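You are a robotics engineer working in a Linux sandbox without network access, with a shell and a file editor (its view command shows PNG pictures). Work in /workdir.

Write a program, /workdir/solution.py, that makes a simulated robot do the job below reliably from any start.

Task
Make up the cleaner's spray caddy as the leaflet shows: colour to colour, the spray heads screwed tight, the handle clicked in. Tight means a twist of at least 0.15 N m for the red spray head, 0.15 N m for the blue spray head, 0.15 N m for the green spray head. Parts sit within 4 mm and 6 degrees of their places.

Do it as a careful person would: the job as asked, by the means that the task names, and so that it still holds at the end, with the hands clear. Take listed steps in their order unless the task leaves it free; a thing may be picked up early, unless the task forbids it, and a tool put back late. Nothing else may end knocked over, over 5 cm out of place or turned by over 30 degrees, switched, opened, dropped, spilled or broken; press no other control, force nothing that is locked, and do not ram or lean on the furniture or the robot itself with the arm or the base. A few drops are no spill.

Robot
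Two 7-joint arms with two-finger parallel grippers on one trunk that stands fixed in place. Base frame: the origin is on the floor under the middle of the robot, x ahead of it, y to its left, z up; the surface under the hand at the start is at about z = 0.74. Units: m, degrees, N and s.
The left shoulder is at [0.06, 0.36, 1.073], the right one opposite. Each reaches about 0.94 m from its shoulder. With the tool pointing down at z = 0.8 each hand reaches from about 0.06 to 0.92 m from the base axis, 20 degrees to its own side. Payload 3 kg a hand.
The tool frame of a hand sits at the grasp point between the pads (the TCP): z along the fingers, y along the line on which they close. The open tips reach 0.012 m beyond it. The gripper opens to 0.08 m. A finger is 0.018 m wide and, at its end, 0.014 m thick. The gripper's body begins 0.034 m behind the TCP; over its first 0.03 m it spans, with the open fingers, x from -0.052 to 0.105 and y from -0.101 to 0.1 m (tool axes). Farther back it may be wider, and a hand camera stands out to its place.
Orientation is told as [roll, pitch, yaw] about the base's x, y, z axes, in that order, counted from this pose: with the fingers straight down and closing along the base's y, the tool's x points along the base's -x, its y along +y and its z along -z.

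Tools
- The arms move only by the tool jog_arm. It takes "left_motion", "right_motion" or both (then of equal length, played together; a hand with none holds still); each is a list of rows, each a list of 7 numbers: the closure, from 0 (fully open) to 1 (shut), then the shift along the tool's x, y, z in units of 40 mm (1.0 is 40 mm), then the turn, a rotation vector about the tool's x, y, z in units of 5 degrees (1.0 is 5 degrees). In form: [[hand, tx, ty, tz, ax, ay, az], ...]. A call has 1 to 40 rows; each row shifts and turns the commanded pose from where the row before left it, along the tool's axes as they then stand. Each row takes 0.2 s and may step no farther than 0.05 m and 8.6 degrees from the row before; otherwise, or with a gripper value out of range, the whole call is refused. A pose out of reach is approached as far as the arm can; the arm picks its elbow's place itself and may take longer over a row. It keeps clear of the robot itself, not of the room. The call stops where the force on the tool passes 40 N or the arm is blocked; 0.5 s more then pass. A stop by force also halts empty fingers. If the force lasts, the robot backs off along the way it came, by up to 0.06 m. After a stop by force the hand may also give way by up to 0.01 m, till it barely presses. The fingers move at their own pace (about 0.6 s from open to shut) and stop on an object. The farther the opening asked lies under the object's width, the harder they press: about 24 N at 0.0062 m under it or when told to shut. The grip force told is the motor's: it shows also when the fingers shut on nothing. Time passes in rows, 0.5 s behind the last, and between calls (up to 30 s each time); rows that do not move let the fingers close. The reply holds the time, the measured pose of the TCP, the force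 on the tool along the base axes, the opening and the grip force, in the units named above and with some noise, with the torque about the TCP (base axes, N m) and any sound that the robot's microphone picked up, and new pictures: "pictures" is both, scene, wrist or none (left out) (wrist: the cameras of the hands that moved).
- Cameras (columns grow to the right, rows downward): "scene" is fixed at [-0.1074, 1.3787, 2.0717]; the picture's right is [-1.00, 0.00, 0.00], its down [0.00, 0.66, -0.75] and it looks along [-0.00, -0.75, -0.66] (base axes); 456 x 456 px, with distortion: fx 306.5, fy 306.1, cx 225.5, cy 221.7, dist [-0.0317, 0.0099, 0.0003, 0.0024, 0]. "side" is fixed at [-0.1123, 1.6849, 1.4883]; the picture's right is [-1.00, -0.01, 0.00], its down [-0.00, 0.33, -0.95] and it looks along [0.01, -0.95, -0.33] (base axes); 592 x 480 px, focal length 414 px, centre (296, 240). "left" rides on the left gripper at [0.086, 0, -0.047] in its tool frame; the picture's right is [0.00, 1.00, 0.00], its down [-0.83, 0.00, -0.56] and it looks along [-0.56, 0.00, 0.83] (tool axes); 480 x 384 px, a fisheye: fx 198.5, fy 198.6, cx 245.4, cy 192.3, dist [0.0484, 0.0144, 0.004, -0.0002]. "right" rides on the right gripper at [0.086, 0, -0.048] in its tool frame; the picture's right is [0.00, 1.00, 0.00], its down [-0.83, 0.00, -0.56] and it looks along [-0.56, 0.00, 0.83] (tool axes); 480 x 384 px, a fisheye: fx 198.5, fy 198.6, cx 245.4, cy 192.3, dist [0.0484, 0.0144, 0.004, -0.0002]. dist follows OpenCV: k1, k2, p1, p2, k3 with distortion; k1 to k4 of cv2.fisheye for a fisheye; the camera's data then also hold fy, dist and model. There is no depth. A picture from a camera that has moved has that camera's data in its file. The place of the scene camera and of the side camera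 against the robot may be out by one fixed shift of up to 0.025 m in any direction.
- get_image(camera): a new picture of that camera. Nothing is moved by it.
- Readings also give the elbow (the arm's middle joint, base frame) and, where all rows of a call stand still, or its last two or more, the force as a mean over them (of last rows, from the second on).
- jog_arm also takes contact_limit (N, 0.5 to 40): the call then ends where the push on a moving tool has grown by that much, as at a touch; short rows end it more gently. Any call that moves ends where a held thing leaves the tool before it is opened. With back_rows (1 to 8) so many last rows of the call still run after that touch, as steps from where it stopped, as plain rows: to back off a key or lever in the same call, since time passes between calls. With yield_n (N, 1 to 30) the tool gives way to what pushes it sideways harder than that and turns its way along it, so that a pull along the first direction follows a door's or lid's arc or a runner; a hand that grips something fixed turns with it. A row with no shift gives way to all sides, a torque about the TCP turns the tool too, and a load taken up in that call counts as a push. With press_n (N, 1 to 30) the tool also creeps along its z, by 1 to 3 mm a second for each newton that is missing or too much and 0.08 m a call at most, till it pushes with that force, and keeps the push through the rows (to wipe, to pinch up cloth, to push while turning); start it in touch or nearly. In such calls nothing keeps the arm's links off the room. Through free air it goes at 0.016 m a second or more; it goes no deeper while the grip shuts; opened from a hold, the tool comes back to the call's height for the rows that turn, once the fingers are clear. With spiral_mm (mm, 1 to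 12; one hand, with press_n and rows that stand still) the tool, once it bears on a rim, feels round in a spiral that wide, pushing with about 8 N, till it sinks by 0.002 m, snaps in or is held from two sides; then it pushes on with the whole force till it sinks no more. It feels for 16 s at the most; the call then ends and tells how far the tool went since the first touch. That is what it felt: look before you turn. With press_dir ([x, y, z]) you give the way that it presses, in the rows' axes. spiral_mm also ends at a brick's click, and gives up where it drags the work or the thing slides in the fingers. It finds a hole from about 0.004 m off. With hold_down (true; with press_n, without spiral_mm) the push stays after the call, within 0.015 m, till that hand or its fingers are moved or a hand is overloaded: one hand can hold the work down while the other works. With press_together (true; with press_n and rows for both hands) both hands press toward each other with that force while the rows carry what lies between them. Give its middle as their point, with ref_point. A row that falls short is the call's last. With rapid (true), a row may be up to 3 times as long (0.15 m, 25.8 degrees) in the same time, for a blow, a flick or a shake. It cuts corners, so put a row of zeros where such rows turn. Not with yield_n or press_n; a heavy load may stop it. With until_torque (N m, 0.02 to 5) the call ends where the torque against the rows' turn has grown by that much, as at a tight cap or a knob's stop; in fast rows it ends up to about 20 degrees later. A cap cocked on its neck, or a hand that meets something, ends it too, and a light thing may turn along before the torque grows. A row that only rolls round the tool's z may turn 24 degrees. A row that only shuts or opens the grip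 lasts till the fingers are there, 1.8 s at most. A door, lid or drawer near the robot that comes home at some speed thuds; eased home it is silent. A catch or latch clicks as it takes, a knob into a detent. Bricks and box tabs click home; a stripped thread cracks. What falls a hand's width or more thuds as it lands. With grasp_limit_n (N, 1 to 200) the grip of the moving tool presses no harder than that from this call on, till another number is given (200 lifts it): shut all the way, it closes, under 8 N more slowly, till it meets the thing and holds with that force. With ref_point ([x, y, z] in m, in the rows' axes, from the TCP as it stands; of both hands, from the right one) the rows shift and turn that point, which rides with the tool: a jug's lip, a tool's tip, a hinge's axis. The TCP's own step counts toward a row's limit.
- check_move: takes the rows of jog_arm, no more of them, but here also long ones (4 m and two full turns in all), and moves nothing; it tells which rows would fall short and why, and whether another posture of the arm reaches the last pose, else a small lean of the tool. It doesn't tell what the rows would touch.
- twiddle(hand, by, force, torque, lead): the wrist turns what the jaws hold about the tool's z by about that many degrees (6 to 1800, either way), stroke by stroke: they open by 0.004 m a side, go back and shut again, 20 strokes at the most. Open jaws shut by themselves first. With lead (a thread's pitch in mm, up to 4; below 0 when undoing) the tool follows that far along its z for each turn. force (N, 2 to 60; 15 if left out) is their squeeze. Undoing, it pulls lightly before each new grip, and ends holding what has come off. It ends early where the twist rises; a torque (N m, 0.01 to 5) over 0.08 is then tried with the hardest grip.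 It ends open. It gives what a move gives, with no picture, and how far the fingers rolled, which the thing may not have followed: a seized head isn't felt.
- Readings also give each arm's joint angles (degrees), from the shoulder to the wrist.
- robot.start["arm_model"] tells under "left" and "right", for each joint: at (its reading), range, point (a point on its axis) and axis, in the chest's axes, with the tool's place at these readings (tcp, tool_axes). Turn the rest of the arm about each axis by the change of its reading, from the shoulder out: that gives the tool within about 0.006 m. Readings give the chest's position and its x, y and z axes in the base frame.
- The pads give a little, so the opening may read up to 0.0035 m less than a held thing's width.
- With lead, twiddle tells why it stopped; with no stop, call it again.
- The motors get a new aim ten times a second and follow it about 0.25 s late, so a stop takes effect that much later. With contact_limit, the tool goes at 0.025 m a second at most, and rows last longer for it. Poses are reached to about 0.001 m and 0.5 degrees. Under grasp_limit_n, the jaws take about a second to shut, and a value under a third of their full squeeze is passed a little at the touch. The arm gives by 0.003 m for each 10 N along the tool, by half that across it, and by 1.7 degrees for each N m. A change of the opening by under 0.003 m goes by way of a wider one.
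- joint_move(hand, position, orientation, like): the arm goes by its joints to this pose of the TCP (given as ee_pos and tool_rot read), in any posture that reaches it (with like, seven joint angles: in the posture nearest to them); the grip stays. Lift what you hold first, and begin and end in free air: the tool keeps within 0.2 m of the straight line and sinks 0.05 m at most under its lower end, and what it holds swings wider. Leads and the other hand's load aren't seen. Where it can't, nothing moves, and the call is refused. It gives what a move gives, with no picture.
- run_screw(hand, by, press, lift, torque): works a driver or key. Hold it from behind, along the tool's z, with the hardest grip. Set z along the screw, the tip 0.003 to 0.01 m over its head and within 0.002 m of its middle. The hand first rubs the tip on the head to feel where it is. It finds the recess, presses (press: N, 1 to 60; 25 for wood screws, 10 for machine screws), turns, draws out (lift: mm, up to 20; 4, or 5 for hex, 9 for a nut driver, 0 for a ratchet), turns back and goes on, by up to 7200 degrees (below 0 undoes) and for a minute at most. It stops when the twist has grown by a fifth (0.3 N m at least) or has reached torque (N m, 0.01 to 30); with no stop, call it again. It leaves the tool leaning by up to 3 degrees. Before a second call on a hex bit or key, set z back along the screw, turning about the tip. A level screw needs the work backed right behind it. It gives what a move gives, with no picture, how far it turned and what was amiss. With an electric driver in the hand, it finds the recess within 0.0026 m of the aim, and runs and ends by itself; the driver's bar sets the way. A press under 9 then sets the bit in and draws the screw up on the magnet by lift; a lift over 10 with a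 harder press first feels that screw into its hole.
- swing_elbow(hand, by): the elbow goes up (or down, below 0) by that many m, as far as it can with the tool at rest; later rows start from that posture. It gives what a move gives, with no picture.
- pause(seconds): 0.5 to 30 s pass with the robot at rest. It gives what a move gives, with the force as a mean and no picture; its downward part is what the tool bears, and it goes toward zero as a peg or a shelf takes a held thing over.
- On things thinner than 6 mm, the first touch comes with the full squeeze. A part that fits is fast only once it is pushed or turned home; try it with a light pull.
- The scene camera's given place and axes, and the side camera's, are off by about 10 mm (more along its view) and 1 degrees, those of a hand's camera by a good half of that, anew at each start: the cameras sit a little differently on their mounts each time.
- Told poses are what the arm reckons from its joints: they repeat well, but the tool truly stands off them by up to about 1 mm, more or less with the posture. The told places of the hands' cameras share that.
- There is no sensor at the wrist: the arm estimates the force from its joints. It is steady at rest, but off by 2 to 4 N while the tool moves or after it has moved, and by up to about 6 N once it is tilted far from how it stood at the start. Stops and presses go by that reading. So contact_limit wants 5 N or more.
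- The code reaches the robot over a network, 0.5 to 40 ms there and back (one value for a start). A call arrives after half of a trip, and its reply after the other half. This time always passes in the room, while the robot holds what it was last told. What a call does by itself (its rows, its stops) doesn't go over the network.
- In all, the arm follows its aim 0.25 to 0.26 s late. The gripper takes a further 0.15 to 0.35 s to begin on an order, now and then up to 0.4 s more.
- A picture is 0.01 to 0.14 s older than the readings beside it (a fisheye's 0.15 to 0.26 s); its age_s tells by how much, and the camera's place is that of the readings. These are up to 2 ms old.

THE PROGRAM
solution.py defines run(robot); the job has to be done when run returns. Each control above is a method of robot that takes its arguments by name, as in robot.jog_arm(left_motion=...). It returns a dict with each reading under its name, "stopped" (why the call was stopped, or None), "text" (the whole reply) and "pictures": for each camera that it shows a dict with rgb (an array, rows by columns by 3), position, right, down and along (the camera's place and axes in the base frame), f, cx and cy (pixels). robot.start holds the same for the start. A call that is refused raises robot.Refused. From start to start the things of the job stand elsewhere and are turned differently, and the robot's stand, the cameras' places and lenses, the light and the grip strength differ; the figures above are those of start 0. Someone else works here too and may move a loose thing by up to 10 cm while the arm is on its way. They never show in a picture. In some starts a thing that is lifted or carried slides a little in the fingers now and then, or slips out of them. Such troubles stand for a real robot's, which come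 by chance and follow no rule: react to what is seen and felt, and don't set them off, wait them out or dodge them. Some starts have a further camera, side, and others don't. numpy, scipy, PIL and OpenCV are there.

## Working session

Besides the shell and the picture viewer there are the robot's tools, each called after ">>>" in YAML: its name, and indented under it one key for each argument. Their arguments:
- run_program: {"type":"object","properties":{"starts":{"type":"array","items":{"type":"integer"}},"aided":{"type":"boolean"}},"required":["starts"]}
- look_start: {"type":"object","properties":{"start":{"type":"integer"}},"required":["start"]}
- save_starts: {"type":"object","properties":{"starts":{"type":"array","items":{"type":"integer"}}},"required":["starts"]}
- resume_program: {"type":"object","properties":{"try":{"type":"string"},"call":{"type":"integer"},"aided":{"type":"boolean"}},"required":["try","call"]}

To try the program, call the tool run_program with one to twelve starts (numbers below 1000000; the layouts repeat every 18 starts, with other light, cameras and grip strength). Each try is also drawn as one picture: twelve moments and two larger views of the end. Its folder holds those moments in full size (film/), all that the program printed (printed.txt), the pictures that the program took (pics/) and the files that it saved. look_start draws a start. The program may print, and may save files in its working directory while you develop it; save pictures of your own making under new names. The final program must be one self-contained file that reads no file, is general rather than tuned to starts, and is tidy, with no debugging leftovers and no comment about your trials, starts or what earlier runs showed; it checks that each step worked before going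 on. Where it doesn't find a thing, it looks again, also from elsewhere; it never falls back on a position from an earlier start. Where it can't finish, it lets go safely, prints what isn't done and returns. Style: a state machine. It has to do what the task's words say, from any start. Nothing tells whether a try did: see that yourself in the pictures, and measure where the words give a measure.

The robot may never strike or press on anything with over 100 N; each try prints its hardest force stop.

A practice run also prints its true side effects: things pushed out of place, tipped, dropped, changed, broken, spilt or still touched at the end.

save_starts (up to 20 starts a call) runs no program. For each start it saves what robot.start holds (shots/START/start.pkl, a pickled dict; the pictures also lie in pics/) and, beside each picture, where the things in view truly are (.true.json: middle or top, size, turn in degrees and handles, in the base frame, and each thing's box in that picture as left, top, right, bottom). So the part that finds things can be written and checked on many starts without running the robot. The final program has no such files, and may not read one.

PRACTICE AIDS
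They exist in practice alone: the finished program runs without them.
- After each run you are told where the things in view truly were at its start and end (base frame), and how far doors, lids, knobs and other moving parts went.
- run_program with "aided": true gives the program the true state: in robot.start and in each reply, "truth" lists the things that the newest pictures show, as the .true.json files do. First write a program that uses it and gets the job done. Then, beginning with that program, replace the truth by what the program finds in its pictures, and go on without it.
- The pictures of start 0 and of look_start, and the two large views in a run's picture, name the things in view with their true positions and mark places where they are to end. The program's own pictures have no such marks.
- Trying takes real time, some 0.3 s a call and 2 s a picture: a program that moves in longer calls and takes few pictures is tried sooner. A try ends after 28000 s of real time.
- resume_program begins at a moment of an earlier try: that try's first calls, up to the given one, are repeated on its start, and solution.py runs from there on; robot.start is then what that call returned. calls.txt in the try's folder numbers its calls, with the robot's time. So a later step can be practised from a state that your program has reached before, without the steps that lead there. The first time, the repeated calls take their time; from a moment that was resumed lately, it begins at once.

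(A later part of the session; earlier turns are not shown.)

```bash
cd /workdir/dev; cat src/30_search.py src/40_arm.py
```

```text
# ------------------------------------------------------------------------------------ search

SEARCH_AREA = ((0.22, 1.05), (-0.6, 0.6))
ON_TABLE = np.array([10, 10, 0, 0, 0, 10])
GOOD_MATCH, SURE_MATCH = 0.6, 0.9


def lattice(*axes):
    return np.stack(np.meshgrid(*axes, indexing="ij"), axis=-1)


class Evidence:
    """What the views say for and against a paint at points, leaving out what is known."""

    def __init__(self, paint, views, others):
        self.maps = {}
        for view in views:
            alike = likeness(paint, view.colours)
            yes, no = alike * view.open_field, (1 - alike) * view.open_field
            if paint == "black":  # the robot and the floor are dark too, but far bigger
                blobs, _ = ndimage.label(cv2.dilate(alike, None) > 0.3)
                cores = cv2.erode((blobs > 0).astype(np.uint8), None, iterations=14) > 0
                yes[np.isin(blobs, blobs[cores])] = no[np.isin(blobs, blobs[cores])] = 0
            for other in others:
                shape = other.shape
                no[view.silhouette(shape.solids, other.pose, 1)] *= 0.4
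                same = [piece for piece in shape.pieces
                        if paint in (shape.key, piece.paint) or (paint, piece.paint) == ("black", "grey")]
                yes[view.silhouette(same, other.pose, 2)] = 0
            self.maps[view] = np.array([yes, no], np.float32)

    def spots(self, shape, upright, count):
        """The places where most of the paint is, at the heights where the shape would have it."""
        pitch = 8 * MM
        painted = shape.skin[shape.paints == shape.key, 2]
        low, high = np.percentile(painted, (40, 99)) if upright else (pitch, 0.08)
        points = lattice(*(np.arange(*span, pitch) for span in SEARCH_AREA),
                         TABLE + np.arange(high, low - MM, -pitch))
        yes, no = sum(view.read(maps, view.project(points)) for view, maps in self.maps.items())
        density = ndimage.gaussian_filter((yes / (yes + no + 1)) ** 3, max(1, shape.radius / 0.06))
        peaks = (density == ndimage.maximum_filter(density, (7, 7, 21))) & (density > 0.003)
        return points[peaks][np.argsort(-density[peaks])[:count]]

    def cover(self, views, points, normals):
        """For each row of points on a surface, how much of the paint is seen there."""
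        yes, no = sum(view.read(self.maps[view], view.project(points))
                      * (normals @ unit(view.eye - points[0, 0])).clip(0) for view in views).mean(axis=-1)
        return yes / (yes + no + 0.05)


def nearest_views(views, point, count, others=()):
    seeing = [view for view in views if view.sees(point[None], others)[0]]
    return sorted(seeing, key=lambda view: np.linalg.norm(view.eye - point))[:count]


def spread_out(points, count):
    """The indices of so many points, far from one another."""
    chosen, distance = [0], np.inf
    while len(chosen) < count:
        distance = np.minimum(distance, np.linalg.norm(points - points[chosen[-1]], axis=1))
        chosen.append(distance.argmax())
    return chosen


def guesses(shape, rest, spot, evidence):
    """Rough poses of a shape in one rest near a spot, each with its cover, the likeliest first."""
    views = nearest_views(evidence.maps, spot, 8)
    if not views:
        return []
    normals = shape.normals @ rest[:3, :3].T
    painted, pale = (np.flatnonzero((shape.paints == paint) & (normals[:, 2] > -0.5))
                     for paint in (shape.key, "pale"))
    centre = carry(rest, shape.skin[painted]).mean(axis=0) * (1, 1, 0)
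    points = carry(rest, shape.skin) - centre
    painted, pale = painted[spread_out(points[painted], 60)], pale[len(pale) % 40::40]
    span = (shape.period or 1) if rest is shape.rests[0] else 360
    leads = np.array([(*spot[:2], TABLE, yaw) for yaw in range(0, span, 45)])
    spread = np.array([0.25 * shape.radius, 0.25 * shape.radius, 8 * MM, 20])
    random = np.random.default_rng(0)
    for tries in (400, 300, 200, 150, 100, 100, 100):
        noise = random.normal(size=(len(leads), tries // len(leads), 4)) * spread
        noise[:, 0] = 0
        trials = (leads[:, None] + noise).reshape(-1, 4)
        trials[:, :2] = trials[:, :2].clip(spot[:2] - 0.5 * shape.radius, spot[:2] + 0.5 * shape.radius)
        trials[:, 2] = trials[:, 2].clip(TABLE)
        turns = Rotation.from_euler("z", -trials[:, 3:], degrees=True).as_matrix()
        cover = sum(weight * evidence.cover(views, points[some] @ turns + trials[:, None, :3],
                                            normals[some] @ turns)
                    for weight, some in ((1, painted), (-len(pale) / 50, pale)) if len(some))
        cover -= 1.5 * (trials[:, 2] - TABLE)
        kept = []
        while len(kept) < (6 if tries > 200 else 3) and cover.max() > -1:
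            best = cover.argmax()
            kept.append((cover[best], trials[best]))
            cover[np.abs(wrap((trials[:, 3] - trials[best, 3]) * 360 / span)) <= 30 * 360 / span] = -1
        leads = np.array([trial for _, trial in kept])
        spread *= 0.65
    return [(share, shift(trial[:3]) @ turn(trial[3] * Z) @ shift(-centre) @ rest)
            for share, trial in kept if share > kept[0][0] - 0.1]


def paint_samples(thing, views, others):
    """How much a thing's key paint shows at each of the points where it should."""
    painted = thing.shape.paints == thing.shape.key
    points = carry(thing.pose, thing.shape.skin[painted])
    normals = thing.shape.normals[painted] @ thing.pose[:3, :3].T
    found = []
    for view in views:
        facing = ((unit(view.eye - points) * normals).sum(axis=1) > 0.3) & (points[:, 2] > thing.shows_from)
        seen = points[facing][view.sees(points[facing] + MM * normals[facing], [thing, *others])]
        found += likeness(thing.shape.key, view.sample(view.project(seen))).tolist()
    return found


def has_gone(thing, views, others):
    samples = paint_samples(thing, views, others)
    return len(samples) > 40 and np.mean(samples) < 0.25


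def match(thing, views, others, outline_share):
    """How well the views bear out a thing at its pose, from 0 to 1."""
    samples = paint_samples(thing, views, others)
    return min(1, outline_share / 0.8) * min(1, sum(samples) / (len(samples) + 3) / 0.5)


def refine(thing, views, others):
    """Fit a thing closely to views from several sides, and say how well it matches."""
    shape = thing.shape
    share = fit(thing, views, [8, 8, 8, 4, 4, 8], others, (8, 6, 4, 3, 2))
    for rest in shape.rests:
        tilt = swing(thing.pose[:3, :3] @ rest[2, :3], Z)
        level = turn(tilt, thing.middle) @ thing.pose
        gap = carry(level, shape.corners)[:, 2].min() - TABLE
        if np.linalg.norm(tilt) < 4 and abs(gap) < 3 * MM and not thing.shows_from:
            thing.pose = shift(-gap * Z) @ level
            share = fit(thing, views, [3, 3, 0.3, 0, 0, 3], others, (3, 2))
    return match(thing, views, others, share)


def fit_in_hand(thing, grip, view, others):
    """Fit a held thing, which may have slid or swung between the pads. Returns the share and pose."""
    trial = thing.at(view.tool @ grip)
    share = fit(trial, [view], [1.5, 1, 1.5, 0.8, 1.2, 0.6], others, (7, 5, 3, 2, 2), view.tool)
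    found = [(share + 0.06, trial.pose)]
    for drop, swung in itertools.product((0, 6, 13), (0, -7, 7, -15, 15, -25, 25)):
        trial = thing.at(raised(view.tool @ turn(swung * Y) @ grip, -drop * MM))
        share = fit(trial, [view], [3, 1, 4, 1, 5, 0.8], others, (12, 8, 5, 3, 2, 2), view.tool)
        distance, angle = apart(trial.pose @ inverse(grip), view.tool)
        found.append((share - 2 * distance - 0.002 * angle, trial.pose))
    return max(found, key=lambda result: result[0])


def candidates(shape, views, others, hint):
    """Poses worth a closer look: the hint, then upright ones, then all others."""
    if hint is not None:
        yield hint
    evidence = Evidence(shape.key, views, others)
    for upright, rests in ((True, shape.rests[:1]), (False, shape.rests[1:])):
        rough = [guess for spot in evidence.spots(shape, upright, 8) for rest in rests
                 for guess in guesses(shape, rest, spot, evidence)]
        yield from (pose for cover, pose in sorted(rough, key=lambda guess: -guess[0])[:12] if cover > 0.2)


def search(thing, views, others, hint=None):
    """Look for a thing all over the views. Returns the best match and its pose."""
    best = 0.0, None
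    for pose in candidates(thing.shape, views, others, hint):
        trial = thing.at(pose)
        near = nearest_views(views, trial.middle, 6, others)
        score = refine(trial, near, others) if len(near) > 1 else 0.0
        if score > best[0]:
            best = score, trial.pose
        if score > SURE_MATCH:
            break
    return best


def calibrate(caddy, views, arms):
    """Find the caddy together with how the cameras sit on the hands. Returns how well it matches."""
    evidence = Evidence(CADDY.key, views, ())
    rough = [guess for spot in evidence.spots(CADDY, True, 2)
             for guess in guesses(CADDY, CADDY.rests[0], spot, evidence)]
    if not rough:
        return 0.0
    _, pose = max(rough, key=lambda guess: guess[0])
    results = []
    for half_turn in (0, 180):
        caddy.pose = shift([*pose[:2, 3], TABLE]) @ turn((heading(pose[:3, 0]) + half_turn) * Z)
        for arm in arms:
            arm.mount = np.eye(4)
        share = fit(caddy, views, [20, 20, 0.3, 0, 0, 10], (), (14, 10, 6, 4, 3, 2, 2), arms=arms)
        results.append((share, caddy.pose, [arm.mount for arm in arms]))
    share, caddy.pose, mounts = max(results, key=lambda result: result[0])
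    for arm, mount in zip(arms, mounts):
        arm.mount = mount
    for view in views:
        view.mask_hand()
    return match(caddy, views, (), share)


def table_masks(view):
    """The pixels that have another colour than the table, that have its colour, and that surely
    show it, as they lie in a wide, even stretch."""
    colours = cv2.GaussianBlur(view.colours, None, 1.0)
    light = colours.mean(axis=-1)
    plain = (np.ptp(colours, axis=-1) < 0.2 * (light + 0.1)) & (light > 0.45)
    slope = cv2.morphologyEx(light, cv2.MORPH_GRADIENT, np.ones((3, 3)))
    even = plain & (slope < max(0.05, 3 * np.median(slope[view.open_field])))
    stretches, _ = ndimage.label(ndimage.binary_erosion(even, iterations=2))
    wide = (np.bincount(stretches.ravel()) > 500)[stretches] & (stretches > 0)
    return np.array([~plain, plain, plain & ndimage.binary_dilation(wide, iterations=5)])


def low_clutter(views, things):
    """Points on the other low things: the space on the table through which no table is seen."""
    pitch = 4 * MM
    masks = [table_masks(view) & view.unexplained(things) for view in views]
    points = lattice(*(np.arange(*span, pitch) for span in SEARCH_AREA), TABLE + pitch * np.arange(1, 21))
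    filled = np.zeros(points.shape[:3], bool)
    standing = np.ones(points.shape[:2], bool)
    for level in range(points.shape[2]):
        other, plain, table = sum(view.read(mask, view.project(points[standing, level])).astype(int)
                                  for view, mask in zip(views, masks))
        standing[standing] = (plain < 2) | (table < 1) if level else (other >= 3 + plain) & (table < 2)
        filled[..., level] = standing
    return points[filled & ~ndimage.binary_erosion(filled)]


def leaflets(views, things):
    """The leaflets that lean at the back of the table, found where their print agrees in all views."""
    pitch = 6 * MM
    feet, sides = np.arange(0.65, 1.1, pitch), np.arange(-0.6, 1.0, pitch)
    sheet = carry(LEAFLET_LEAN, lattice(np.arange(0.02, 0.26, pitch), sides, [0])[:, :, 0])
    total, squares, count = np.zeros((3, len(feet), *sheet.shape[:2]))
    for view in views:
        pixels = view.project(sheet + lattice(feet, [0], [TABLE]))
        light = view.read(cv2.GaussianBlur(view.colours.mean(axis=-1), None, 1.5), pixels)
        seen = ndimage.minimum_filter1d(view.read(view.unexplained(things), pixels), 5)
        ink = seen * np.tanh(10 * (light - ndimage.uniform_filter1d(light, 5)))
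        total, squares, count = total + ink, squares + ink ** 2, count + seen
    agreement = (total ** 2 - squares - 0.2 * (squares + 0.02 * count) * (count - 1)) / (count ** 2 + 4)
    agreement = agreement.sum(axis=1).clip(-0.5, 1.5)
    offsets = np.arange(-37, 38)
    found = []
    for _ in range(2):
        sums = [sum(np.roll(agreement, (round(offset * np.radians(yaw)), -offset), (0, 1))
                    for offset in offsets) for yaw in range(-8, 9)]
        yaw, foot, side = np.unravel_index(np.argmax(sums), np.shape(sums))
        if np.max(sums) > 14:
            pose = shift([feet[foot], sides[side], TABLE]) @ turn((yaw - 8) * Z)
            found.append(Thing("leaflet", LEAFLET, pose))
            agreement[:, np.abs(sides - sides[side]) < 0.26] = -100
    return found


# -------------------------------------------------------------------------------------- arms

FULL_OPENING = 0.08
UPPER_ARM, FOREARM, WRIST_OFFSET, HAND_LENGTH = 0.3266, 0.3928, 0.088, 0.207
LONGEST_STRETCH = 0.712
WIDEST_TWIST, WIDEST_ROLL = 130, 152
SETTLE_ROWS = 4
OUT_OF_REACH = "a pose was out of reach"

Posture = namedtuple("Posture", "stretch twist bend roll elbow wrist")
Load = namedtuple("Load", "thing grasp grip origin")  # grip: the thing's pose in the tool's frame


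class Arm:
    """One arm with its gripper and camera. `aim` is the pose that the motors were last told."""

    def __init__(self, robot, side, readings):
        self.robot, self.side, self.readings = robot, side, readings
        self.outward = 1 if side == "left" else -1
        self.shoulder = np.add(readings["chest position"], readings["arm_model"][side]["point"][0])
        self.parking = tool_pose([0.36, 0.52 * self.outward, 1.1])
        self.mount = np.eye(4)  # the camera's true pose in the frame of its told pose
        self.aim = self.pose
        self.closure = float(np.clip(1 - self.opening / FULL_OPENING, 0, 1))
        self.settled = True
        self.load = None
        self.heard = ""
        self.refused = []  # poses that turned out to be beyond the arm

    def reading(self, name):
        return self.readings[f"{self.side}_{name}"]

    @property
    def pose(self):
        roll, pitch, yaw = self.reading("tool_rot")
        return tool_pose(self.reading("ee_pos"), yaw, pitch) @ turn(-roll * X)

    @property
    def opening(self):
        return self.reading("gripper_width")

    @property
    def roll(self):
        return (self.reading("joint angles")[6] + 45) * self.outward

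    def posture(self, pose):
        """The arm at a tool pose with its elbow up. Twist, bend and roll are the angles of its
        last three joints; roll counts from the middle of its range."""
        axis = pose[:3, 2]
        flange = pose[:3, 3] - HAND_LENGTH * axis
        offset = across(unit((flange - self.shoulder) * (1, 1, 0)), axis)
        for _ in range(3):
            wrist = flange - WRIST_OFFSET * offset
            stretch = np.linalg.norm(wrist - self.shoulder)
            along = (wrist - self.shoulder) / stretch
            out = (UPPER_ARM ** 2 - FOREARM ** 2 + stretch ** 2) / (2 * stretch)
            up = np.sqrt(max(UPPER_ARM ** 2 - out ** 2, 0))
            elbow = self.shoulder + out * along + up * across(Z, along)
            forearm = unit(wrist - elbow)
            above = across(elbow - self.shoulder, forearm)
            spindle = unit(forearm - 0.215 * above)
            offset = across(spindle + 0.3 * offset, axis)
        twist = angle_between(np.cross(offset, axis), np.cross(above, forearm))
        bend = np.degrees(np.arctan2(spindle @ offset, spindle @ axis))
        roll = np.degrees(np.arctan2(np.cross(offset, pose[:3, 0]) @ axis, -offset @ pose[:3, 0]))
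        return Posture(stretch, twist, bend, wrap(roll + 45 * self.outward), elbow, wrist)

    def reaches(self, pose):
        posture = self.posture(pose)
        return (0.25 < posture.stretch < LONGEST_STRETCH and abs(posture.roll) < WIDEST_ROLL
                and posture.twist < WIDEST_TWIST and posture.bend > -12
                and not any(np.allclose(pose, other, atol=0.02) for other in self.refused))

    def drawn_in(self, pose, spare=0.0):
        """The pose, moved level towards the shoulder until the arm is long enough for it."""
        step = shift(5 * MM * unit((self.shoulder - pose[:3, 3]) * (1, 1, 0)))
        while self.posture(pose).stretch > LONGEST_STRETCH - spare:
            pose = step @ pose
        return pose

    def coordinates(self, pose):
        """Position, lean and yaw; going straight in these keeps the last joint within range."""
        roll = self.posture(pose).roll
        distance, angle = apart(pose, self.aim)
        if distance < 0.3 and angle < 20:
            roll = wrap(roll, self.roll)
        lean = swing(-Z, pose[:3, 2])
        about = heading(pose[:3, 3] - self.shoulder) + roll - 45 * self.outward
        return np.r_[pose[:3, 3], lean, wrap(heading(-(turn(-lean) @ pose)[:3, 0]), about)]

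    def line(self, start, goal, step=0.045):
        """The poses, one a row, that lead from start to goal. Between two very different leans the
        tool passes through upright, so that the wrist does not turn over."""
        a, b = self.coordinates(start), self.coordinates(goal)
        count = int(max(np.linalg.norm((b - a)[:3]) / step, np.linalg.norm((b - a)[3:]) / 8.4)) + 1
        dip = min(np.linalg.norm(lean[3:6]) for lean in (a, b, (b - a) / 1.5)) > 20
        while True:
            path = np.linspace(a, b, count + 1)
            path[:, 3:6] *= 1 - dip * np.sin(np.linspace([0], np.pi, count + 1)) ** 2
            poses = [shift(c[:3]) @ turn(c[3:6]) @ turn(c[6] * Z) @ FINGERS_DOWN for c in path]
            if all(apart(p, q)[1] < 8.5 for p, q in zip(poses, poses[1:])):
                return poses[1:]
            count += 1

    def rows(self, poses):
        steps = [inverse(a) @ b for a, b in zip([self.aim, *poses], poses)]
        return [np.r_[self.closure, step[:3, 3] / 0.04, rotation_of(step) / 5].round(7).tolist()
                for step in steps]

    def call(self, control, **arguments):
        try:
            reply = getattr(self.robot, control)(**arguments)
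        except self.robot.Refused as refusal:
            raise Trouble(f"{control} was refused: {refusal}") from refusal
        self.readings.update(reply)
        self.heard += str(reply.get("heard") or "")
        return reply

    def jog(self, poses, **limits):
        """Go through the poses. Returns why the arm stopped short, or None."""
        self.settled = False
        for first in range(0, len(poses), 40):
            some = poses[first:first + 40]
            reply = self.call("jog_arm", **{f"{self.side}_motion": self.rows(some)}, **limits)
            if reply["stopped"] or "approached as far as" in reply["text"]:
                self.aim = self.pose
                return reply["stopped"] or OUT_OF_REACH
            self.aim = some[-1]
        return None

    def follow(self, poses, settle=False):
        """Go through the poses in free air."""
        stopped = self.jog(poses + poses[-1:] * (SETTLE_ROWS if settle else 0))
        distance, angle = apart(self.pose, poses[-1])
        if distance > 1.3 * MM or angle > 0.7:
            self.aim = self.pose
        self.check_load()
        if distance > 6 * MM or angle > 3:
            if stopped == OUT_OF_REACH:
                self.refused.append(poses[-1])
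            raise Trouble(f"the {self.side} arm did not get there: {stopped or 'it was held back'}")
        self.settled = settle

    def raise_elbow(self):
        """The elbow drifts as the hand moves about; the plans count on its being up."""
        sag = self.posture(self.aim).elbow[2] - self.reading("elbow")[2]
        if sag > 0.025:
            with contextlib.suppress(Trouble):
                self.call("swing_elbow", hand=self.side, by=float(sag))

    def unwind(self):
        """Bring an arm whose wrist has turned over back to its usual posture, high over the table."""
        if abs(wrap(self.roll - self.posture(self.pose).roll)) > 70:
            high = self.drawn_in(tool_pose([*self.pose[:2, 3], 1.15]), 0.05)
            self.jog(self.line(self.aim, shift((high - self.aim)[:3, 3]) @ self.aim))
            self.call("joint_move", hand=self.side, position=high[:3, 3].tolist(),
                      orientation=[0, 0, 0], like=[0, 10, 0, 100, 0, 70, 0])
            self.aim = self.pose

    def move(self, goal, step=0.02, settle=False):
        self.follow(self.line(self.aim, goal, step), settle)

    def push(self, offset, force, step=2 * MM):
        """Go straight and slowly until the tool meets this force. Returns whether it did."""
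        start = self.aim
        stopped = self.jog(self.line(start, shift(offset) @ start, step), contact_limit=force)
        if stopped and "row's line" in stopped:
            way = unit(offset)
            self.aim = shift(way * (way @ (self.pose - start)[:3, 3])) @ start
        self.check_load()
        return bool(stopped)

    def set_opening(self, opening):
        closure = float(np.clip(1 - opening / FULL_OPENING, 0, 1))
        if abs(closure - self.closure) > 0.01:
            self.closure = closure
            self.jog([self.aim] * 3)

    def holds(self):
        return self.load is not None and self.opening > 0.5 * self.load.grasp.width

    def check_load(self):
        if self.load:
            self.load.thing.pose = self.pose @ self.load.grip
            if not self.holds():
                raise Trouble(f"the {self.load.thing.name} has slipped out of the fingers")

    def release(self):
        opening, self.load = self.load.grasp.opening, None
        self.set_opening(opening)

    def accepts(self, *goals):
        """Whether the robot's own check finds the way through these poses within reach."""
        poses = []
        for start, goal in zip([self.aim, *goals], goals):
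            poses += self.line(start, goal)[::-1][::5][::-1]
        try:
            reply = self.robot.check_move(**{f"{self.side}_motion": self.rows(poses)})
        except self.robot.Refused:
            return False
        return "fall short" not in reply["text"]

    def look(self, things):
        if not self.settled:
            self.call("pause", seconds=0.5)
            self.settled = True
        return View(self.robot.get_image(camera=self.side)["pictures"][self.side], self, things)
```

```bash
cd /workdir/dev; cat src/50_plan.py src/60_kit.py
```

```text
# ---------------------------------------------------------------------------------- planning

APPROACH = 0.055  # the straight way along the fingers into and out of a grasp
HOVER = 0.025  # how high over its hole or the table a thing is lined up
LEAST_GAP, AMPLE_GAP = -MM, 25 * MM  # shapes and clutter are drawn a little too big

Option = namedtuple("Option", "cost pose")
Plan = namedtuple("Plan", "cost arm grasp start end final")


class Grasp:
    """The tool's pose in the frame of the thing that it holds, with a `cost` for using it.

    The jaws come `play` mm wider than the thing and, where room is short, turned by `skew`: they
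    square the thing up as they close. `fits` tells whether a thing held so can be put in its
    place, and `slide` how far it is left to slide down its hole by itself.
    """

    def __init__(self, tool, width, cost=0.0, play=16, skew=0, fits=True, slide=0):
        self.tool, self.width, self.cost = tool, width * MM, cost
        self.taking = turn(skew * Z, tool[:3, 3]) @ tool
        self.opening = min((width + play) * MM, FULL_OPENING)
        self.skew, self.fits, self.slide = skew, fits, slide * MM


def grasps(point, closing, width, pitches, short=0, sides=(-90, 90), **kind):
    """Grasps at a point (mm), pitched to either side about the line on which the jaws close, with
    the camera on either side. The TCP stays `short` mm before the point."""
    return [Grasp(shift(np.multiply(point, MM)) @ turn(pitch * closing)
                  @ tool_pose(short * MM * Z, heading(closing) + side), width, **kind)
            for pitch in np.unique([pitches, np.negative(pitches)]) for side in sides]


def backed_off(tool, distance=APPROACH):
    return tool @ shift(-distance * Z)


def raised(pose, height):
    return shift(height * Z) @ pose


def twins(shape, pose):
    """The poses in which a shape looks the same."""
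    return [pose @ turn(angle * Z) for angle in range(0, 360, shape.period or 15)]


class Obstacles:
    """Points on all that the hand and its load have to keep clear of."""

    def __init__(self, things, clutter=np.zeros((0, 3)), wall=np.inf):
        self.wall = wall
        points = np.vstack([clutter, *(carry(thing.pose, thing.shape.cloud) for thing in things)])
        self.points = points[np.argsort(points[:, 2])]
        self.tree = cKDTree(self.points)

    def gap(self, solids, pose):
        """How near solids at a pose come to the points, up to AMPLE_GAP."""

        def within(points, low, high):
            for axis in range(3):
                values = points[:, axis]
                points = points[(values > low[axis] - AMPLE_GAP) & (values < high[axis] + AMPLE_GAP)]
            return points

        corners = carry(pose, np.vstack([solid.corners for solid in solids]))
        first = np.searchsorted(self.points[:, 2], corners[:, 2].min() - AMPLE_GAP)
        near = carry(inverse(pose), within(self.points[first:], corners.min(axis=0), corners.max(axis=0)))
        if not len(near):
            return AMPLE_GAP
        return min(solid.distance(within(near, *solid.bounds)).min(initial=AMPLE_GAP) for solid in solids)

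    def clearance(self, solids, pose):
        """Like `gap`, with the table and the wall counted in."""
        corners = carry(pose, np.vstack([solid.corners for solid in solids]))
        room = min(corners[:, 2].min() - TABLE - 3 * MM, self.wall - corners[:, 0].max())
        return room if room < LEAST_GAP else min(room, self.gap(solids, pose))

    def arm_clearance(self, arm, tool, opening, load=None):
        posture = arm.posture(tool)
        forearm = np.linspace(posture.wrist, posture.elbow, 8)[:4]
        gaps = [min(self.tree.query(forearm, distance_upper_bound=0.1)[0].min(),
                    forearm[:, 2].min() - TABLE) - 0.065,
                self.clearance(hand_solids(round(opening / MM)), tool)]
        if load:
            gaps.append(self.clearance(load.thing.shape.solids, tool @ load.grip))
        return min(gaps)

    def effort(self, arm, tool, opening, lift):
        """The cost of a grasp or release with the tool here; infinite where it cannot be done."""
        lean = angle_between(tool[:3, 2], -Z)
        ends = [tool, backed_off(tool), raised(tool, lift)]
        if lean > 62 or not all(arm.reaches(pose) for pose in ends):
            return np.inf
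        gap = AMPLE_GAP
        for pose in ends + [backed_off(tool, APPROACH / 2)]:
            gap = min(gap, self.arm_clearance(arm, pose, opening))
            if gap < LEAST_GAP:
                return np.inf
        stretch, twisted, _, roll, *_ = arm.posture(ends[2])
        strain = (ramp(stretch, 0.68, 0.72) + ramp(stretch, 0.34, 0.27) + ramp(twisted, 70, 130)
                  + ramp(abs(roll), 130, 160))
        return lean / 40 + 7 * MM / (gap - 2 * LEAST_GAP) + stretch + strain

    def route(self, arm, goal):
        """The rows of a free way for the hand and its load: straight, or up, across and down."""
        start = arm.aim

        def clearance(pose):
            return self.arm_clearance(arm, pose, arm.opening, arm.load)

        ends = [(pose[:3, 3], clearance(pose)) for pose in (start, goal)]

        def free(pose):
            needed = min(AMPLE_GAP, *(gap + 0.25 * max(0, np.linalg.norm(pose[:3, 3] - end) - 0.1)
                                      + 0.3 * np.linalg.norm((pose[:3, 3] - end)[:2]) for end, gap in ends))
            return clearance(pose) > needed - 1.5 * MM

        if ends[1][1] > 2 * LEAST_GAP:
            for spare, height in itertools.product((0, 0.04, 0.1), np.arange(0.8, 1.2, 0.04)):
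                tops = [arm.drawn_in(raised(pose, max(0, height - pose[2, 3])), spare) for pose in (start, goal)]
                legs = list(zip([start, *tops], [*tops, goal]))
                poses = [pose for leg in legs for pose in arm.line(*leg, step=0.02)]
                if (max(arm.posture(pose).stretch for pose in poses) < LONGEST_STRETCH + 3 * MM
                        and all(free(pose) for pose in poses)):
                    pace = 0.03 if arm.load else 0.045
                    return [pose for a, b in legs if not np.allclose(a, b)
                            for pose in [*arm.line(a, b, pace), b]] or [goal]
        raise Trouble(f"there is no free way for the {arm.side} hand")

    def free_spots(self, count):
        """Places on the table with room around them, where both arms get to."""
        spots = lattice(np.arange(0.44, 0.7, 0.02), np.arange(-0.15, 0.45, 0.02), [TABLE]).reshape(-1, 3)
        room = self.tree.query(spots)[0]
        worth = np.minimum(room, 0.14) - 0.15 * np.linalg.norm(spots[:, :2] - (0.55, 0.15), axis=1)
        chosen = []
        for index in np.argsort(-worth):
            if room[index] > 0.06 and all(np.linalg.norm(spots[index] - spot) > 0.1 for spot in chosen):
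                chosen.append(spots[index])
        return chosen[:count]


def options(part, holds, pose, lift, arms, obstacles, final=False):
    """For each arm and grasp, the best twin of a pose to take the part from or to leave it in."""
    found = {}
    for twin, grasp in itertools.product(twins(part.shape, pose), holds):
        tool = raised(twin @ grasp.tool, grasp.slide) if final else twin @ grasp.taking
        if abs(tool[2, 1]) > 0.5 or tool[2, 2] > 0 or (final and not grasp.fits):
            continue
        for arm in arms:
            cost = obstacles.effort(arm, tool, grasp.opening, lift) + grasp.cost / 2 + abs(tool[2, 1])
            if cost < found.get((arm, grasp), Option(np.inf, None)).cost:
                found[arm, grasp] = Option(cost, twin)
    return found


def plan_move(part, lift, place, arms, obstacles):
    """The next move of a part: to its place, or else to the table, to be taken anew from there."""
    shape = part.shape
    starts = options(part, part.grasps, part.pose, lift, arms, obstacles)
    ends = options(part, part.grasps, place, part.depth + HOVER, arms, obstacles, final=True)

    def plans(final):
        return [Plan(starts[key].cost + ends[key].cost, *key, starts[key].pose, ends[key].pose, final)
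                for key in starts if key in ends]

    @lru_cache(maxsize=None)
    def stops():
        easiest = [grasp for _, grasp in sorted(starts, key=lambda key: starts[key].cost)[:6]]
        holds = [grasp for grasp in part.grasps if grasp in easiest or not grasp.cost]
        poses = [shift(spot) @ turn(yaw * Z) @ rest for spot in obstacles.free_spots(2)
                 for yaw in range(0, 360, 45) for rest in shape.rests[bool(shape.rack):3]]
        return [options(part, holds, pose, HOVER, arms, obstacles)
                for pose in poses if obstacles.gap(shape.solids, pose) > 0.01]

    found = plans(True)
    for enough in (7, 14):
        if not starts or any(plan.cost < enough for plan in found):
            break
        onward, ends = ends, {}
        for stop in stops():
            rest = min((stop[key].cost + onward[key].cost for key in stop if key in onward), default=np.inf)
            for key, option in stop.items():
                if option.cost + rest < ends.get(key, Option(np.inf, None)).cost:
                    ends[key] = Option(option.cost + rest, option.pose)
        found += plans(False)
    if not found:
        raise Trouble(f"no grasp brings the {part.name} to its place")
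    return min(found, key=lambda plan: plan.cost)

# ----------------------------------------------------------------------------------- the kit

THREAD_PITCH, THREAD_TURN = 3 * MM, 736  # a spray head turns so many degrees till it is tight
NOZZLE_AHEAD = -90  # in the caddy's frame

BOTTLE_GRASPS = grasps((0, 0, 103), X, 52, [0]) + grasps((0, 0, 99), X, 52, [15, 30, 45], short=7)
REFILL_GRASPS = grasps((0, 0, 117), X, 11, [0]) + grasps((0, 0, 114), X, 11, [15, 30, 45], short=6.2)
HEAD_GRASPS = [
    *grasps((0, 0, 49), Y, 24, [0, 15, 30, 40], sides=[-90]),
    *grasps((0, 0, 49), Y, 24, [0, 15, 30, 40], sides=[90], cost=1.5),
    # by the body, where there is little room
    *(grasp for x, skew in itertools.product((-10, 12, 32), (0, -20, 20, -35, 35))
      for grasp in grasps((x, 0, 50), Y, 24, [0, 20, 35, 45, 52], cost=1 + abs(skew) / 10,
                          play=16 + 0.6 * abs(skew), skew=skew, fits=False)),
    # from end to end, which can stand a lying head up
    *grasps((14, 0, 47), X, 74, [0, 30, 48, 67, 82, 97], short=8, fits=False),
    *grasps((14, 0, 47), X, 74, [15, 38, 43, 112, 120, 128, 136], short=8, cost=0.5, fits=False),
    # by the collar, as it lies
    *(grasp for angle in (-10, 0, 10)
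      for grasp in grasps((0, 0, 4), carry(turn(angle * Z), X), 33, [97, 112, 120, 128, 136],
                          short=5, cost=1.5, play=9, fits=False))]
HANDLE_GRASPS = [grasp for side in (-1, 1)
                 for grasp in grasps((45 * side, 0, 136), Y, 17.5, [0, 15, 30])
                 + grasps((55 * side, 0, 95), X, 14, [45], short=14)]
SQUEEGEE_GRASPS = [
    *(grasp for x in (-42, -25, 0, 25, 42)
      for grasp in grasps((x, 0, 97), Y, 8.5, [0, 8, 15, 30], short=5, cost=abs(x) / 60)),
    *(grasp for x in (-42, -15, 15, 42)
      for grasp in grasps((x, 0, 100), Y, 8.5, [0, 15], short=6, cost=3, slide=18)),
    *grasps((0, 0, 62), X, 22, [45], short=17)]
BRUSH_GRASPS = grasps((0, 0, 121), X, 25, [0, 15, 30]) + grasps((0, 0, 80), X, 16, [45], short=10)
CADDY_GRASPS = grasps((-55, -41, 30), X, 55, [0, 15]) + grasps((55, -41, 30), X, 55, [0, 15])
SCREWING_GRASPS = grasps((0, 0, 49), Y, 24, [0])


class Part(Thing):
    """A thing that goes into the caddy.

    `site` is its pose in the caddy's frame when it has been let down by `depth` into its hole,
    `travel` how much farther its `fastening` takes it, and `onto` the parts that it goes into.
    """

    def __init__(self, name, shape, holds, site, depth, onto=(), fastening=None, travel=0, yaw=0):
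        super().__init__(name, shape)
        itself = Obstacles([self.at(np.eye(4))])
        self.grasps = [grasp for grasp in holds
                       if itself.gap(hand_solids(round(grasp.opening / MM)), grasp.taking) > MM]
        self.onto, self.fastening = onto, fastening
        self.site = shift(np.multiply(site, MM)) @ turn(yaw * Z)
        self.depth, self.travel = depth * MM, travel * MM
        self.placed = self.fastened = False
        self.turned = 0.0

    @property
    def done(self):
        return self.placed and (self.fastened or not self.fastening)


def kit():
    """The parts in the leaflet's order."""
    bottles, refills, heads = [], [], []
    for colour, pocket in POCKETS.items():
        bottles.append(Part(f"{colour} bottle", bottle_shape(colour), BOTTLE_GRASPS, (*pocket, 6), 36))
        refills.append(Part(f"{colour} refill", refill_shape(colour), REFILL_GRASPS, (*pocket, 39), 100,
                            onto=[bottles[-1]]))
        heads.append(Part(f"{colour} spray head", head_shape(colour), HEAD_GRASPS, (*pocket, 131), 24,
                          onto=[bottles[-1], refills[-1]], fastening="thread", travel=6,
                          yaw=NOZZLE_AHEAD + THREAD_TURN))
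    return bottles + refills + heads + [
        Part("handle", HANDLE, HANDLE_GRASPS, (*HANDLE_SITE, 12), 30, fastening="catch"),
        Part("squeegee", SQUEEGEE, SQUEEGEE_GRASPS, (*SQUEEGEE_SITE, 6), 36),
        Part("brush", BRUSH, BRUSH_GRASPS, (*BRUSH_SITE, 6), 36)]


class Bench:
    """What is known of the things on the table."""

    def __init__(self):
        self.caddy, self.parts = Thing("caddy", CADDY), kit()
        self.leaflets, self.clutter = [], np.zeros((0, 3))

    def known(self, *but):
        return [thing for thing in [self.caddy, *self.parts] if thing.pose is not None and thing not in but]

    def obstacles(self, *but):
        wall = min((leaflet.pose[0, 3] for leaflet in self.leaflets), default=np.inf) + LEAFLET_TO_WALL
        return Obstacles(self.known(*but) + self.leaflets, self.clutter, wall)

    def move_caddy(self, pose):
        for part in self.parts:
            if part.placed:
                part.pose = pose @ inverse(self.caddy.pose) @ part.pose
        self.caddy.pose = pose

    def place_of(self, part):
        """Where a part goes: its site, centred on the parts that it goes into."""
        place = self.caddy.pose @ part.site
        if part.onto:
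            place[:2, 3] = np.mean([carry(base.pose, base.shape.height * Z) for base in part.onto], axis=0)[:2]
        return place

    def misfit(self, part):
        """How far a part is to the side of and above its final place, and how far it leans."""
        place = self.caddy.pose @ raised(part.site, -part.travel)
        x, y, z = carry(inverse(place) @ part.pose, part.shape.height / 2 * Z)
        return np.hypot(x, y), z - part.shape.height / 2, part.lean

    def sits(self, part):
        aside, above, lean = self.misfit(part)
        return aside < 3.5 * MM and lean < 5 and -4 * MM < above < 3.5 * MM + part.travel * (not part.fastened)

    def track(self, thing, views, freedom):
        """Fit a thing near where it is thought to be. Returns its pose, or None if it is not there."""
        others, best, needed = self.known(thing), None, 0.45
        for reaches in ((4, 3, 2, 2), (10, 7, 5, 3, 2, 2)):
            trial = thing.at(thing.pose)
            share = fit(trial, views, freedom, others, reaches)
            if share > needed and not has_gone(trial, views, others):
                best, needed = trial.pose, share + 0.05
        return best

    def track_caddy(self, views):
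        pose = self.track(self.caddy, views, [10, 10, 0.7, 0, 0, 10])
        if pose is not None:
            self.move_caddy(pose)
        return pose is not None

    def find_caddy(self, views):
        if not self.track_caddy(views):
            score, pose = search(self.caddy, views, [part for part in self.known(self.caddy) if not part.placed])
            if pose is not None:
                self.move_caddy(pose)
            if not self.track_caddy(views):
                raise Trouble("the caddy is not to be seen")

    def confirm(self, part, views):
        """See whether a part sits in its place, and note that."""
        pose = self.track(part, views, [3, 3, 6, 3, 3, 5])
        if pose is not None:
            part.pose = pose
        part.placed = pose is not None and self.sits(part)
        part.fastened &= part.placed
        return part.placed

    def review(self, views):
        """Check the parts that are thought to be in, as far as they still show."""
        covered = [part.onto[-1] for part in self.parts if part.placed and part.fastening == "thread"]
        for part in self.known(self.caddy, *covered):
            if part.placed or self.misfit(part)[0] < 0.01:
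                self.confirm(part, views)

    def find_parts(self, views):
        """Find all loose parts, and map what else stands on the table."""
        hints = {part: part.pose for part in self.parts if not part.placed}
        for part in hints:
            part.pose = None
        for needed in (SURE_MATCH, GOOD_MATCH):
            for part, hint in hints.items():
                if part.pose is None:
                    score, pose = search(part, views, self.known(), hint)
                    part.pose = pose if score > needed else None
        self.leaflets = leaflets(views, self.known())
        self.clutter = low_clutter(views, self.known() + self.leaflets)
        for part in hints:
            if part.pose is None:
                raise Trouble(f"the {part.name} is not to be seen")
            part.placed = self.sits(part)

    def strain(self, caddy_pose, arms):
        """By how much the caddy at a pose stands too far off for the work that is left."""
        excess = [-np.inf]
        for part in self.parts:
            if not part.done:
                site = (caddy_pose @ part.site)[:3, 3]
                source = part.middle if part.shape.rack else site  # what cannot stand cannot change hands
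                arm = min(arms, key=lambda arm: np.linalg.norm(source - arm.shoulder))
                excess.append(np.linalg.norm((site - arm.shoulder)[:2]) - (0.775 if part.shape.period else 0.82))
        return max(excess)


def plan_pull(bench, arms):
    """The shortest free pull that brings the caddy within reach, or None."""
    caddy = bench.caddy
    around = bench.obstacles(caddy, *(part for part in bench.parts if part.placed))
    for_hand = bench.obstacles(caddy)
    gap = around.gap(CADDY.solids, caddy.pose)
    pulls = lattice(np.arange(-0.3, 0.01, 0.01), np.arange(-0.2, 0.21, 0.02), [0]).reshape(-1, 3)

    def drawback(pull):
        return max(bench.strain(shift(pull) @ caddy.pose, arms), -0.03) + 0.1 * np.linalg.norm(pull)

    worthwhile = drawback(0 * Z) - 0.015
    for pull in sorted((pull for pull in pulls if drawback(pull) < worthwhile), key=drawback):
        end = shift(pull) @ caddy.pose
        way = np.linspace(0 * pull, pull, 9)
        if any(around.gap(CADDY.solids, shift(step) @ caddy.pose) < min(0.015, gap - MM + 0.1 * np.linalg.norm(step))
               for step in way):
            continue
        plans = [Plan(max(for_hand.effort(arm, shift(step) @ caddy.pose @ grasp.tool, grasp.opening, 0)
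                          for step in way), arm, grasp, caddy.pose, end, False)
                 for arm in arms for grasp in CADDY_GRASPS]
        best = min(plans, key=lambda plan: plan.cost)
        if best.cost < np.inf:
            return best
    return None
```

```bash
cd /workdir/dev; cat build.py; echo ------; cat replay.py; echo ------; cat ed.py; echo -----; cat g1.py; echo -----; cat g2.py; echo ----; cat g3.py; ls /workdir /workdir/runs | head -60
```

```text
"""build.py final | dev [RUNDIR CALL STATE] [-x extra.py]"""
import sys,glob,pickle,base64,zlib
a=sys.argv[1:]; extra=''
if '-x' in a: i=a.index('-x'); extra=open(a[i+1]).read(); a=a[:i]
src='\n\n\n'.join(open(f).read().strip('\n') for f in sorted(glob.glob('/workdir/dev/src/*.py')))+'\n'
if a[0]=='dev':
    src+=open('/workdir/dev/rec.py').read()+open('/workdir/dev/hooks.py').read()
    if len(a)>1:
        s=pickle.load(open(f'/workdir/runs/{a[1]}/snap.pkl','rb'))[int(a[2]),a[3]]
        src+=f"\nimport base64 as _b,zlib as _z\n_RESUME=_pk.loads(_z.decompress(_b.b64decode({base64.b64encode(zlib.compress(pickle.dumps((a[3],s))))!r})))\n"
    else: src+='\n_RESUME=None\n'
    src+=extra
compile(src,'s','exec'); open('/workdir/solution.py','w').write(src)
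------
from env import *
exec(open('/workdir/dev/rec.py').read()); exec(open('/workdir/dev/hooks.py').read())
print=_print
class Done(Exception): pass
class Replay:
    class Refused(Exception): pass
    def __init__(s,run,call=0):
        s.L=pickle.load(open(f'/workdir/runs/{run}/log.pkl','rb')); s.S=pickle.load(open(f'/workdir/runs/{run}/snap.pkl','rb')); s.i=call; s.start=s.L[0][2]; s.stop=10**9
    def reply(s,i):
        r=dict(s.L[i][2]); r['pictures']={c:{**p,'rgb':cv2.imdecode(p['rgb'],1)} for c,p in (r.get('pictures') or {}).items()}; return r
    def rd(s,i):
        d={}
        for n,k,r in s.L[:i+1]: d.update(r)
        return d
    def truth(s,i): return {t['name']:t for n,k,r in s.L[:i+1] for t in r.get('truth') or []}
    def job(s,call,state=None):
        key=max((k for k in s.S if k[0]<=call and state in(None,k[1])),key=lambda k:(k[0],k[1]!='choose')); s.start={**s.L[0][2],**s.S[key]['rd']}; j=Job(s); restore(j,s.S[key]); s.i=key[0]; s.key=key; return j
    def view(s,j,i):
        c=s.L[i][1]['camera']; a=j.arms[c=='right']; a.readings.update(s.rd(i)); a.check_load() if a.holds() else 0; return View(s.reply(i)['pictures'][c],a,j.bench.known())
    def views(s,j,a,b): return [s.view(j,i) for i in range(a,min(b+1,len(s.L))) if s.L[i][0]=='get_image']
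    def __getattr__(s,name):
        def f(**k):
            s.i+=1
            if s.i>s.stop or s.L[s.i][0]!=name: raise Done(s.i,name)
            return s.reply(s.i)
        return f
------
def rep(f,*pairs):
    f='/workdir/dev/src/'+[n for n in __import__('os').listdir('/workdir/dev/src') if n.startswith(str(f))][0]; s=open(f).read()
    for a,b in zip(pairs[::2],pairs[1::2]):
        assert s.count(a)==1,(s.count(a),a); s=s.replace(a,b)
    open(f,'w').write(s)
def cut(f,a,b,new):
    f='/workdir/dev/src/'+[n for n in __import__('os').listdir('/workdir/dev/src') if n.startswith(str(f))][0]; s=open(f).read()
    assert s.count(a)==1,(s.count(a),a); i=s.index(a); j=s.index(b,i+1) if b else len(s); open(f,'w').write(s[:i]+new+s[j:])
-----
"""in-hand fit: scores of the hypotheses against the truth"""
from replay import *
def cases(runs,only=''):
    for run in runs:
        R=Replay(run); seen=set()
        for (c,st) in sorted(R.S):
            if st!='put_in': continue
            j=R.job(c,st)
            if j.part.name in seen or not any(o in j.part.name for o in only.split(',')): continue
            seen.add(j.part.name); ids=[]
            for i in range(c+1,c+12):
                if i>=len(R.L) or 'contact_limit' in R.L[i][1]: break
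                if R.L[i][0]=='get_image': ids.append(i)
            for i in ids[:2]: yield run,i,j,R.view(j,i),R.truth(i).get(tn(j.part.name))
if __name__=='__main__':
  for run,i,j,v,T in cases(eval(sys.argv[1]),'red,handle,squeegee,brush'):
    t=j.part; O=j.bench.known(t); out=[]
    for fr,re in(([.01]*6,(2,)),([.8,.3,.8,.3,.7,.3],(5,3,2,2)),([3,1,5,1.5,8,1],(10,6,4,3,2,2))):
        u=t.at(v.tool@j.arm.load.grip); s=fit(u,[v],fr,O,re,v.tool)
        out.append(f"{s:.2f} {np.round((u.middle-T['centre'])@v.tool[:3,:3]/MM,1)} {u.lean:.1f}".ljust(29))
    print(run[9:],i,t.name[-8:].ljust(8),*out,T['tilt'])
-----
from g1 import *
ims=[]; want=eval(sys.argv[1]); low=[]
for run in dict(want):
  for _,i,j,v,T in cases([run]):
    if (run,i) not in want: continue
    t=j.part; O=j.bench.known(t); u=t.at(v.tool@j.arm.load.grip); s=fit(u,[v],[1.5,1,1.5,.8,1.2,.6],O,(7,5,3,2,2),v.tool); s2,P=fit_in_hand(t,j.arm.load.grip,v,O); print(s,s2)
    for L,w in((ims,u),(low,t.at(P))): L.append(draw_met(v,w,O,centre=carry(v.tool,Z*.025),half=110,sc=3)[:,130:-130])
mont(ims+low,len(ims))
----
from g1 import *
rng=np.random.default_rng(1)
for run,i,j,v,T in cases(eval(sys.argv[1]),sys.argv[2] if len(sys.argv)>2 else 'red,handle,squeegee,brush'):
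    t=j.part; O=j.bench.known(t); g=j.arm.load.grip; t0=time.time(); s,P=fit_in_hand(t,g,v,O); dt=time.time()-t0; u=t.at(P); e=[]
    for k in range(4):
        d=np.array([rng.normal()*2,0,-rng.uniform(0,10)])*MM; a=rng.normal()*9*(k%2)
        s2,Q=fit_in_hand(t,turn(a*Y)@shift(d)@g,v,O); e.append(np.linalg.norm((Q-P)[:2,3])/MM)
    print(run[9:],i,t.name[-8:].ljust(8),f"{s:.2f} {np.round((u.middle-T['centre'])@v.tool[:3,:3]/MM,1)} {u.lean:.1f}/{T['tilt']}".ljust(32),np.round(e,1),f'{dt:.1f}s',flush=True)
/workdir:
dev
pics
runs
shots
solution.py
start0
view

/workdir/runs:
002_start0
003_start16
004_start10
005_start28
006_start0
007_start0
008_start0
009_start0
010_start0
011_start0
012_start11
012_start12
012_start13
012_start15
012_start2
012_start5
013_start10
013_start13
014_start10
014_start13
015_start13
016_start0
016_start11
016_start12
016_start15
016_start2
016_start5
017_start1
017_start10
017_start14
017_start15
017_start16
017_start17
017_start3
017_start4
017_start6
017_start7
017_start8
017_start9
```

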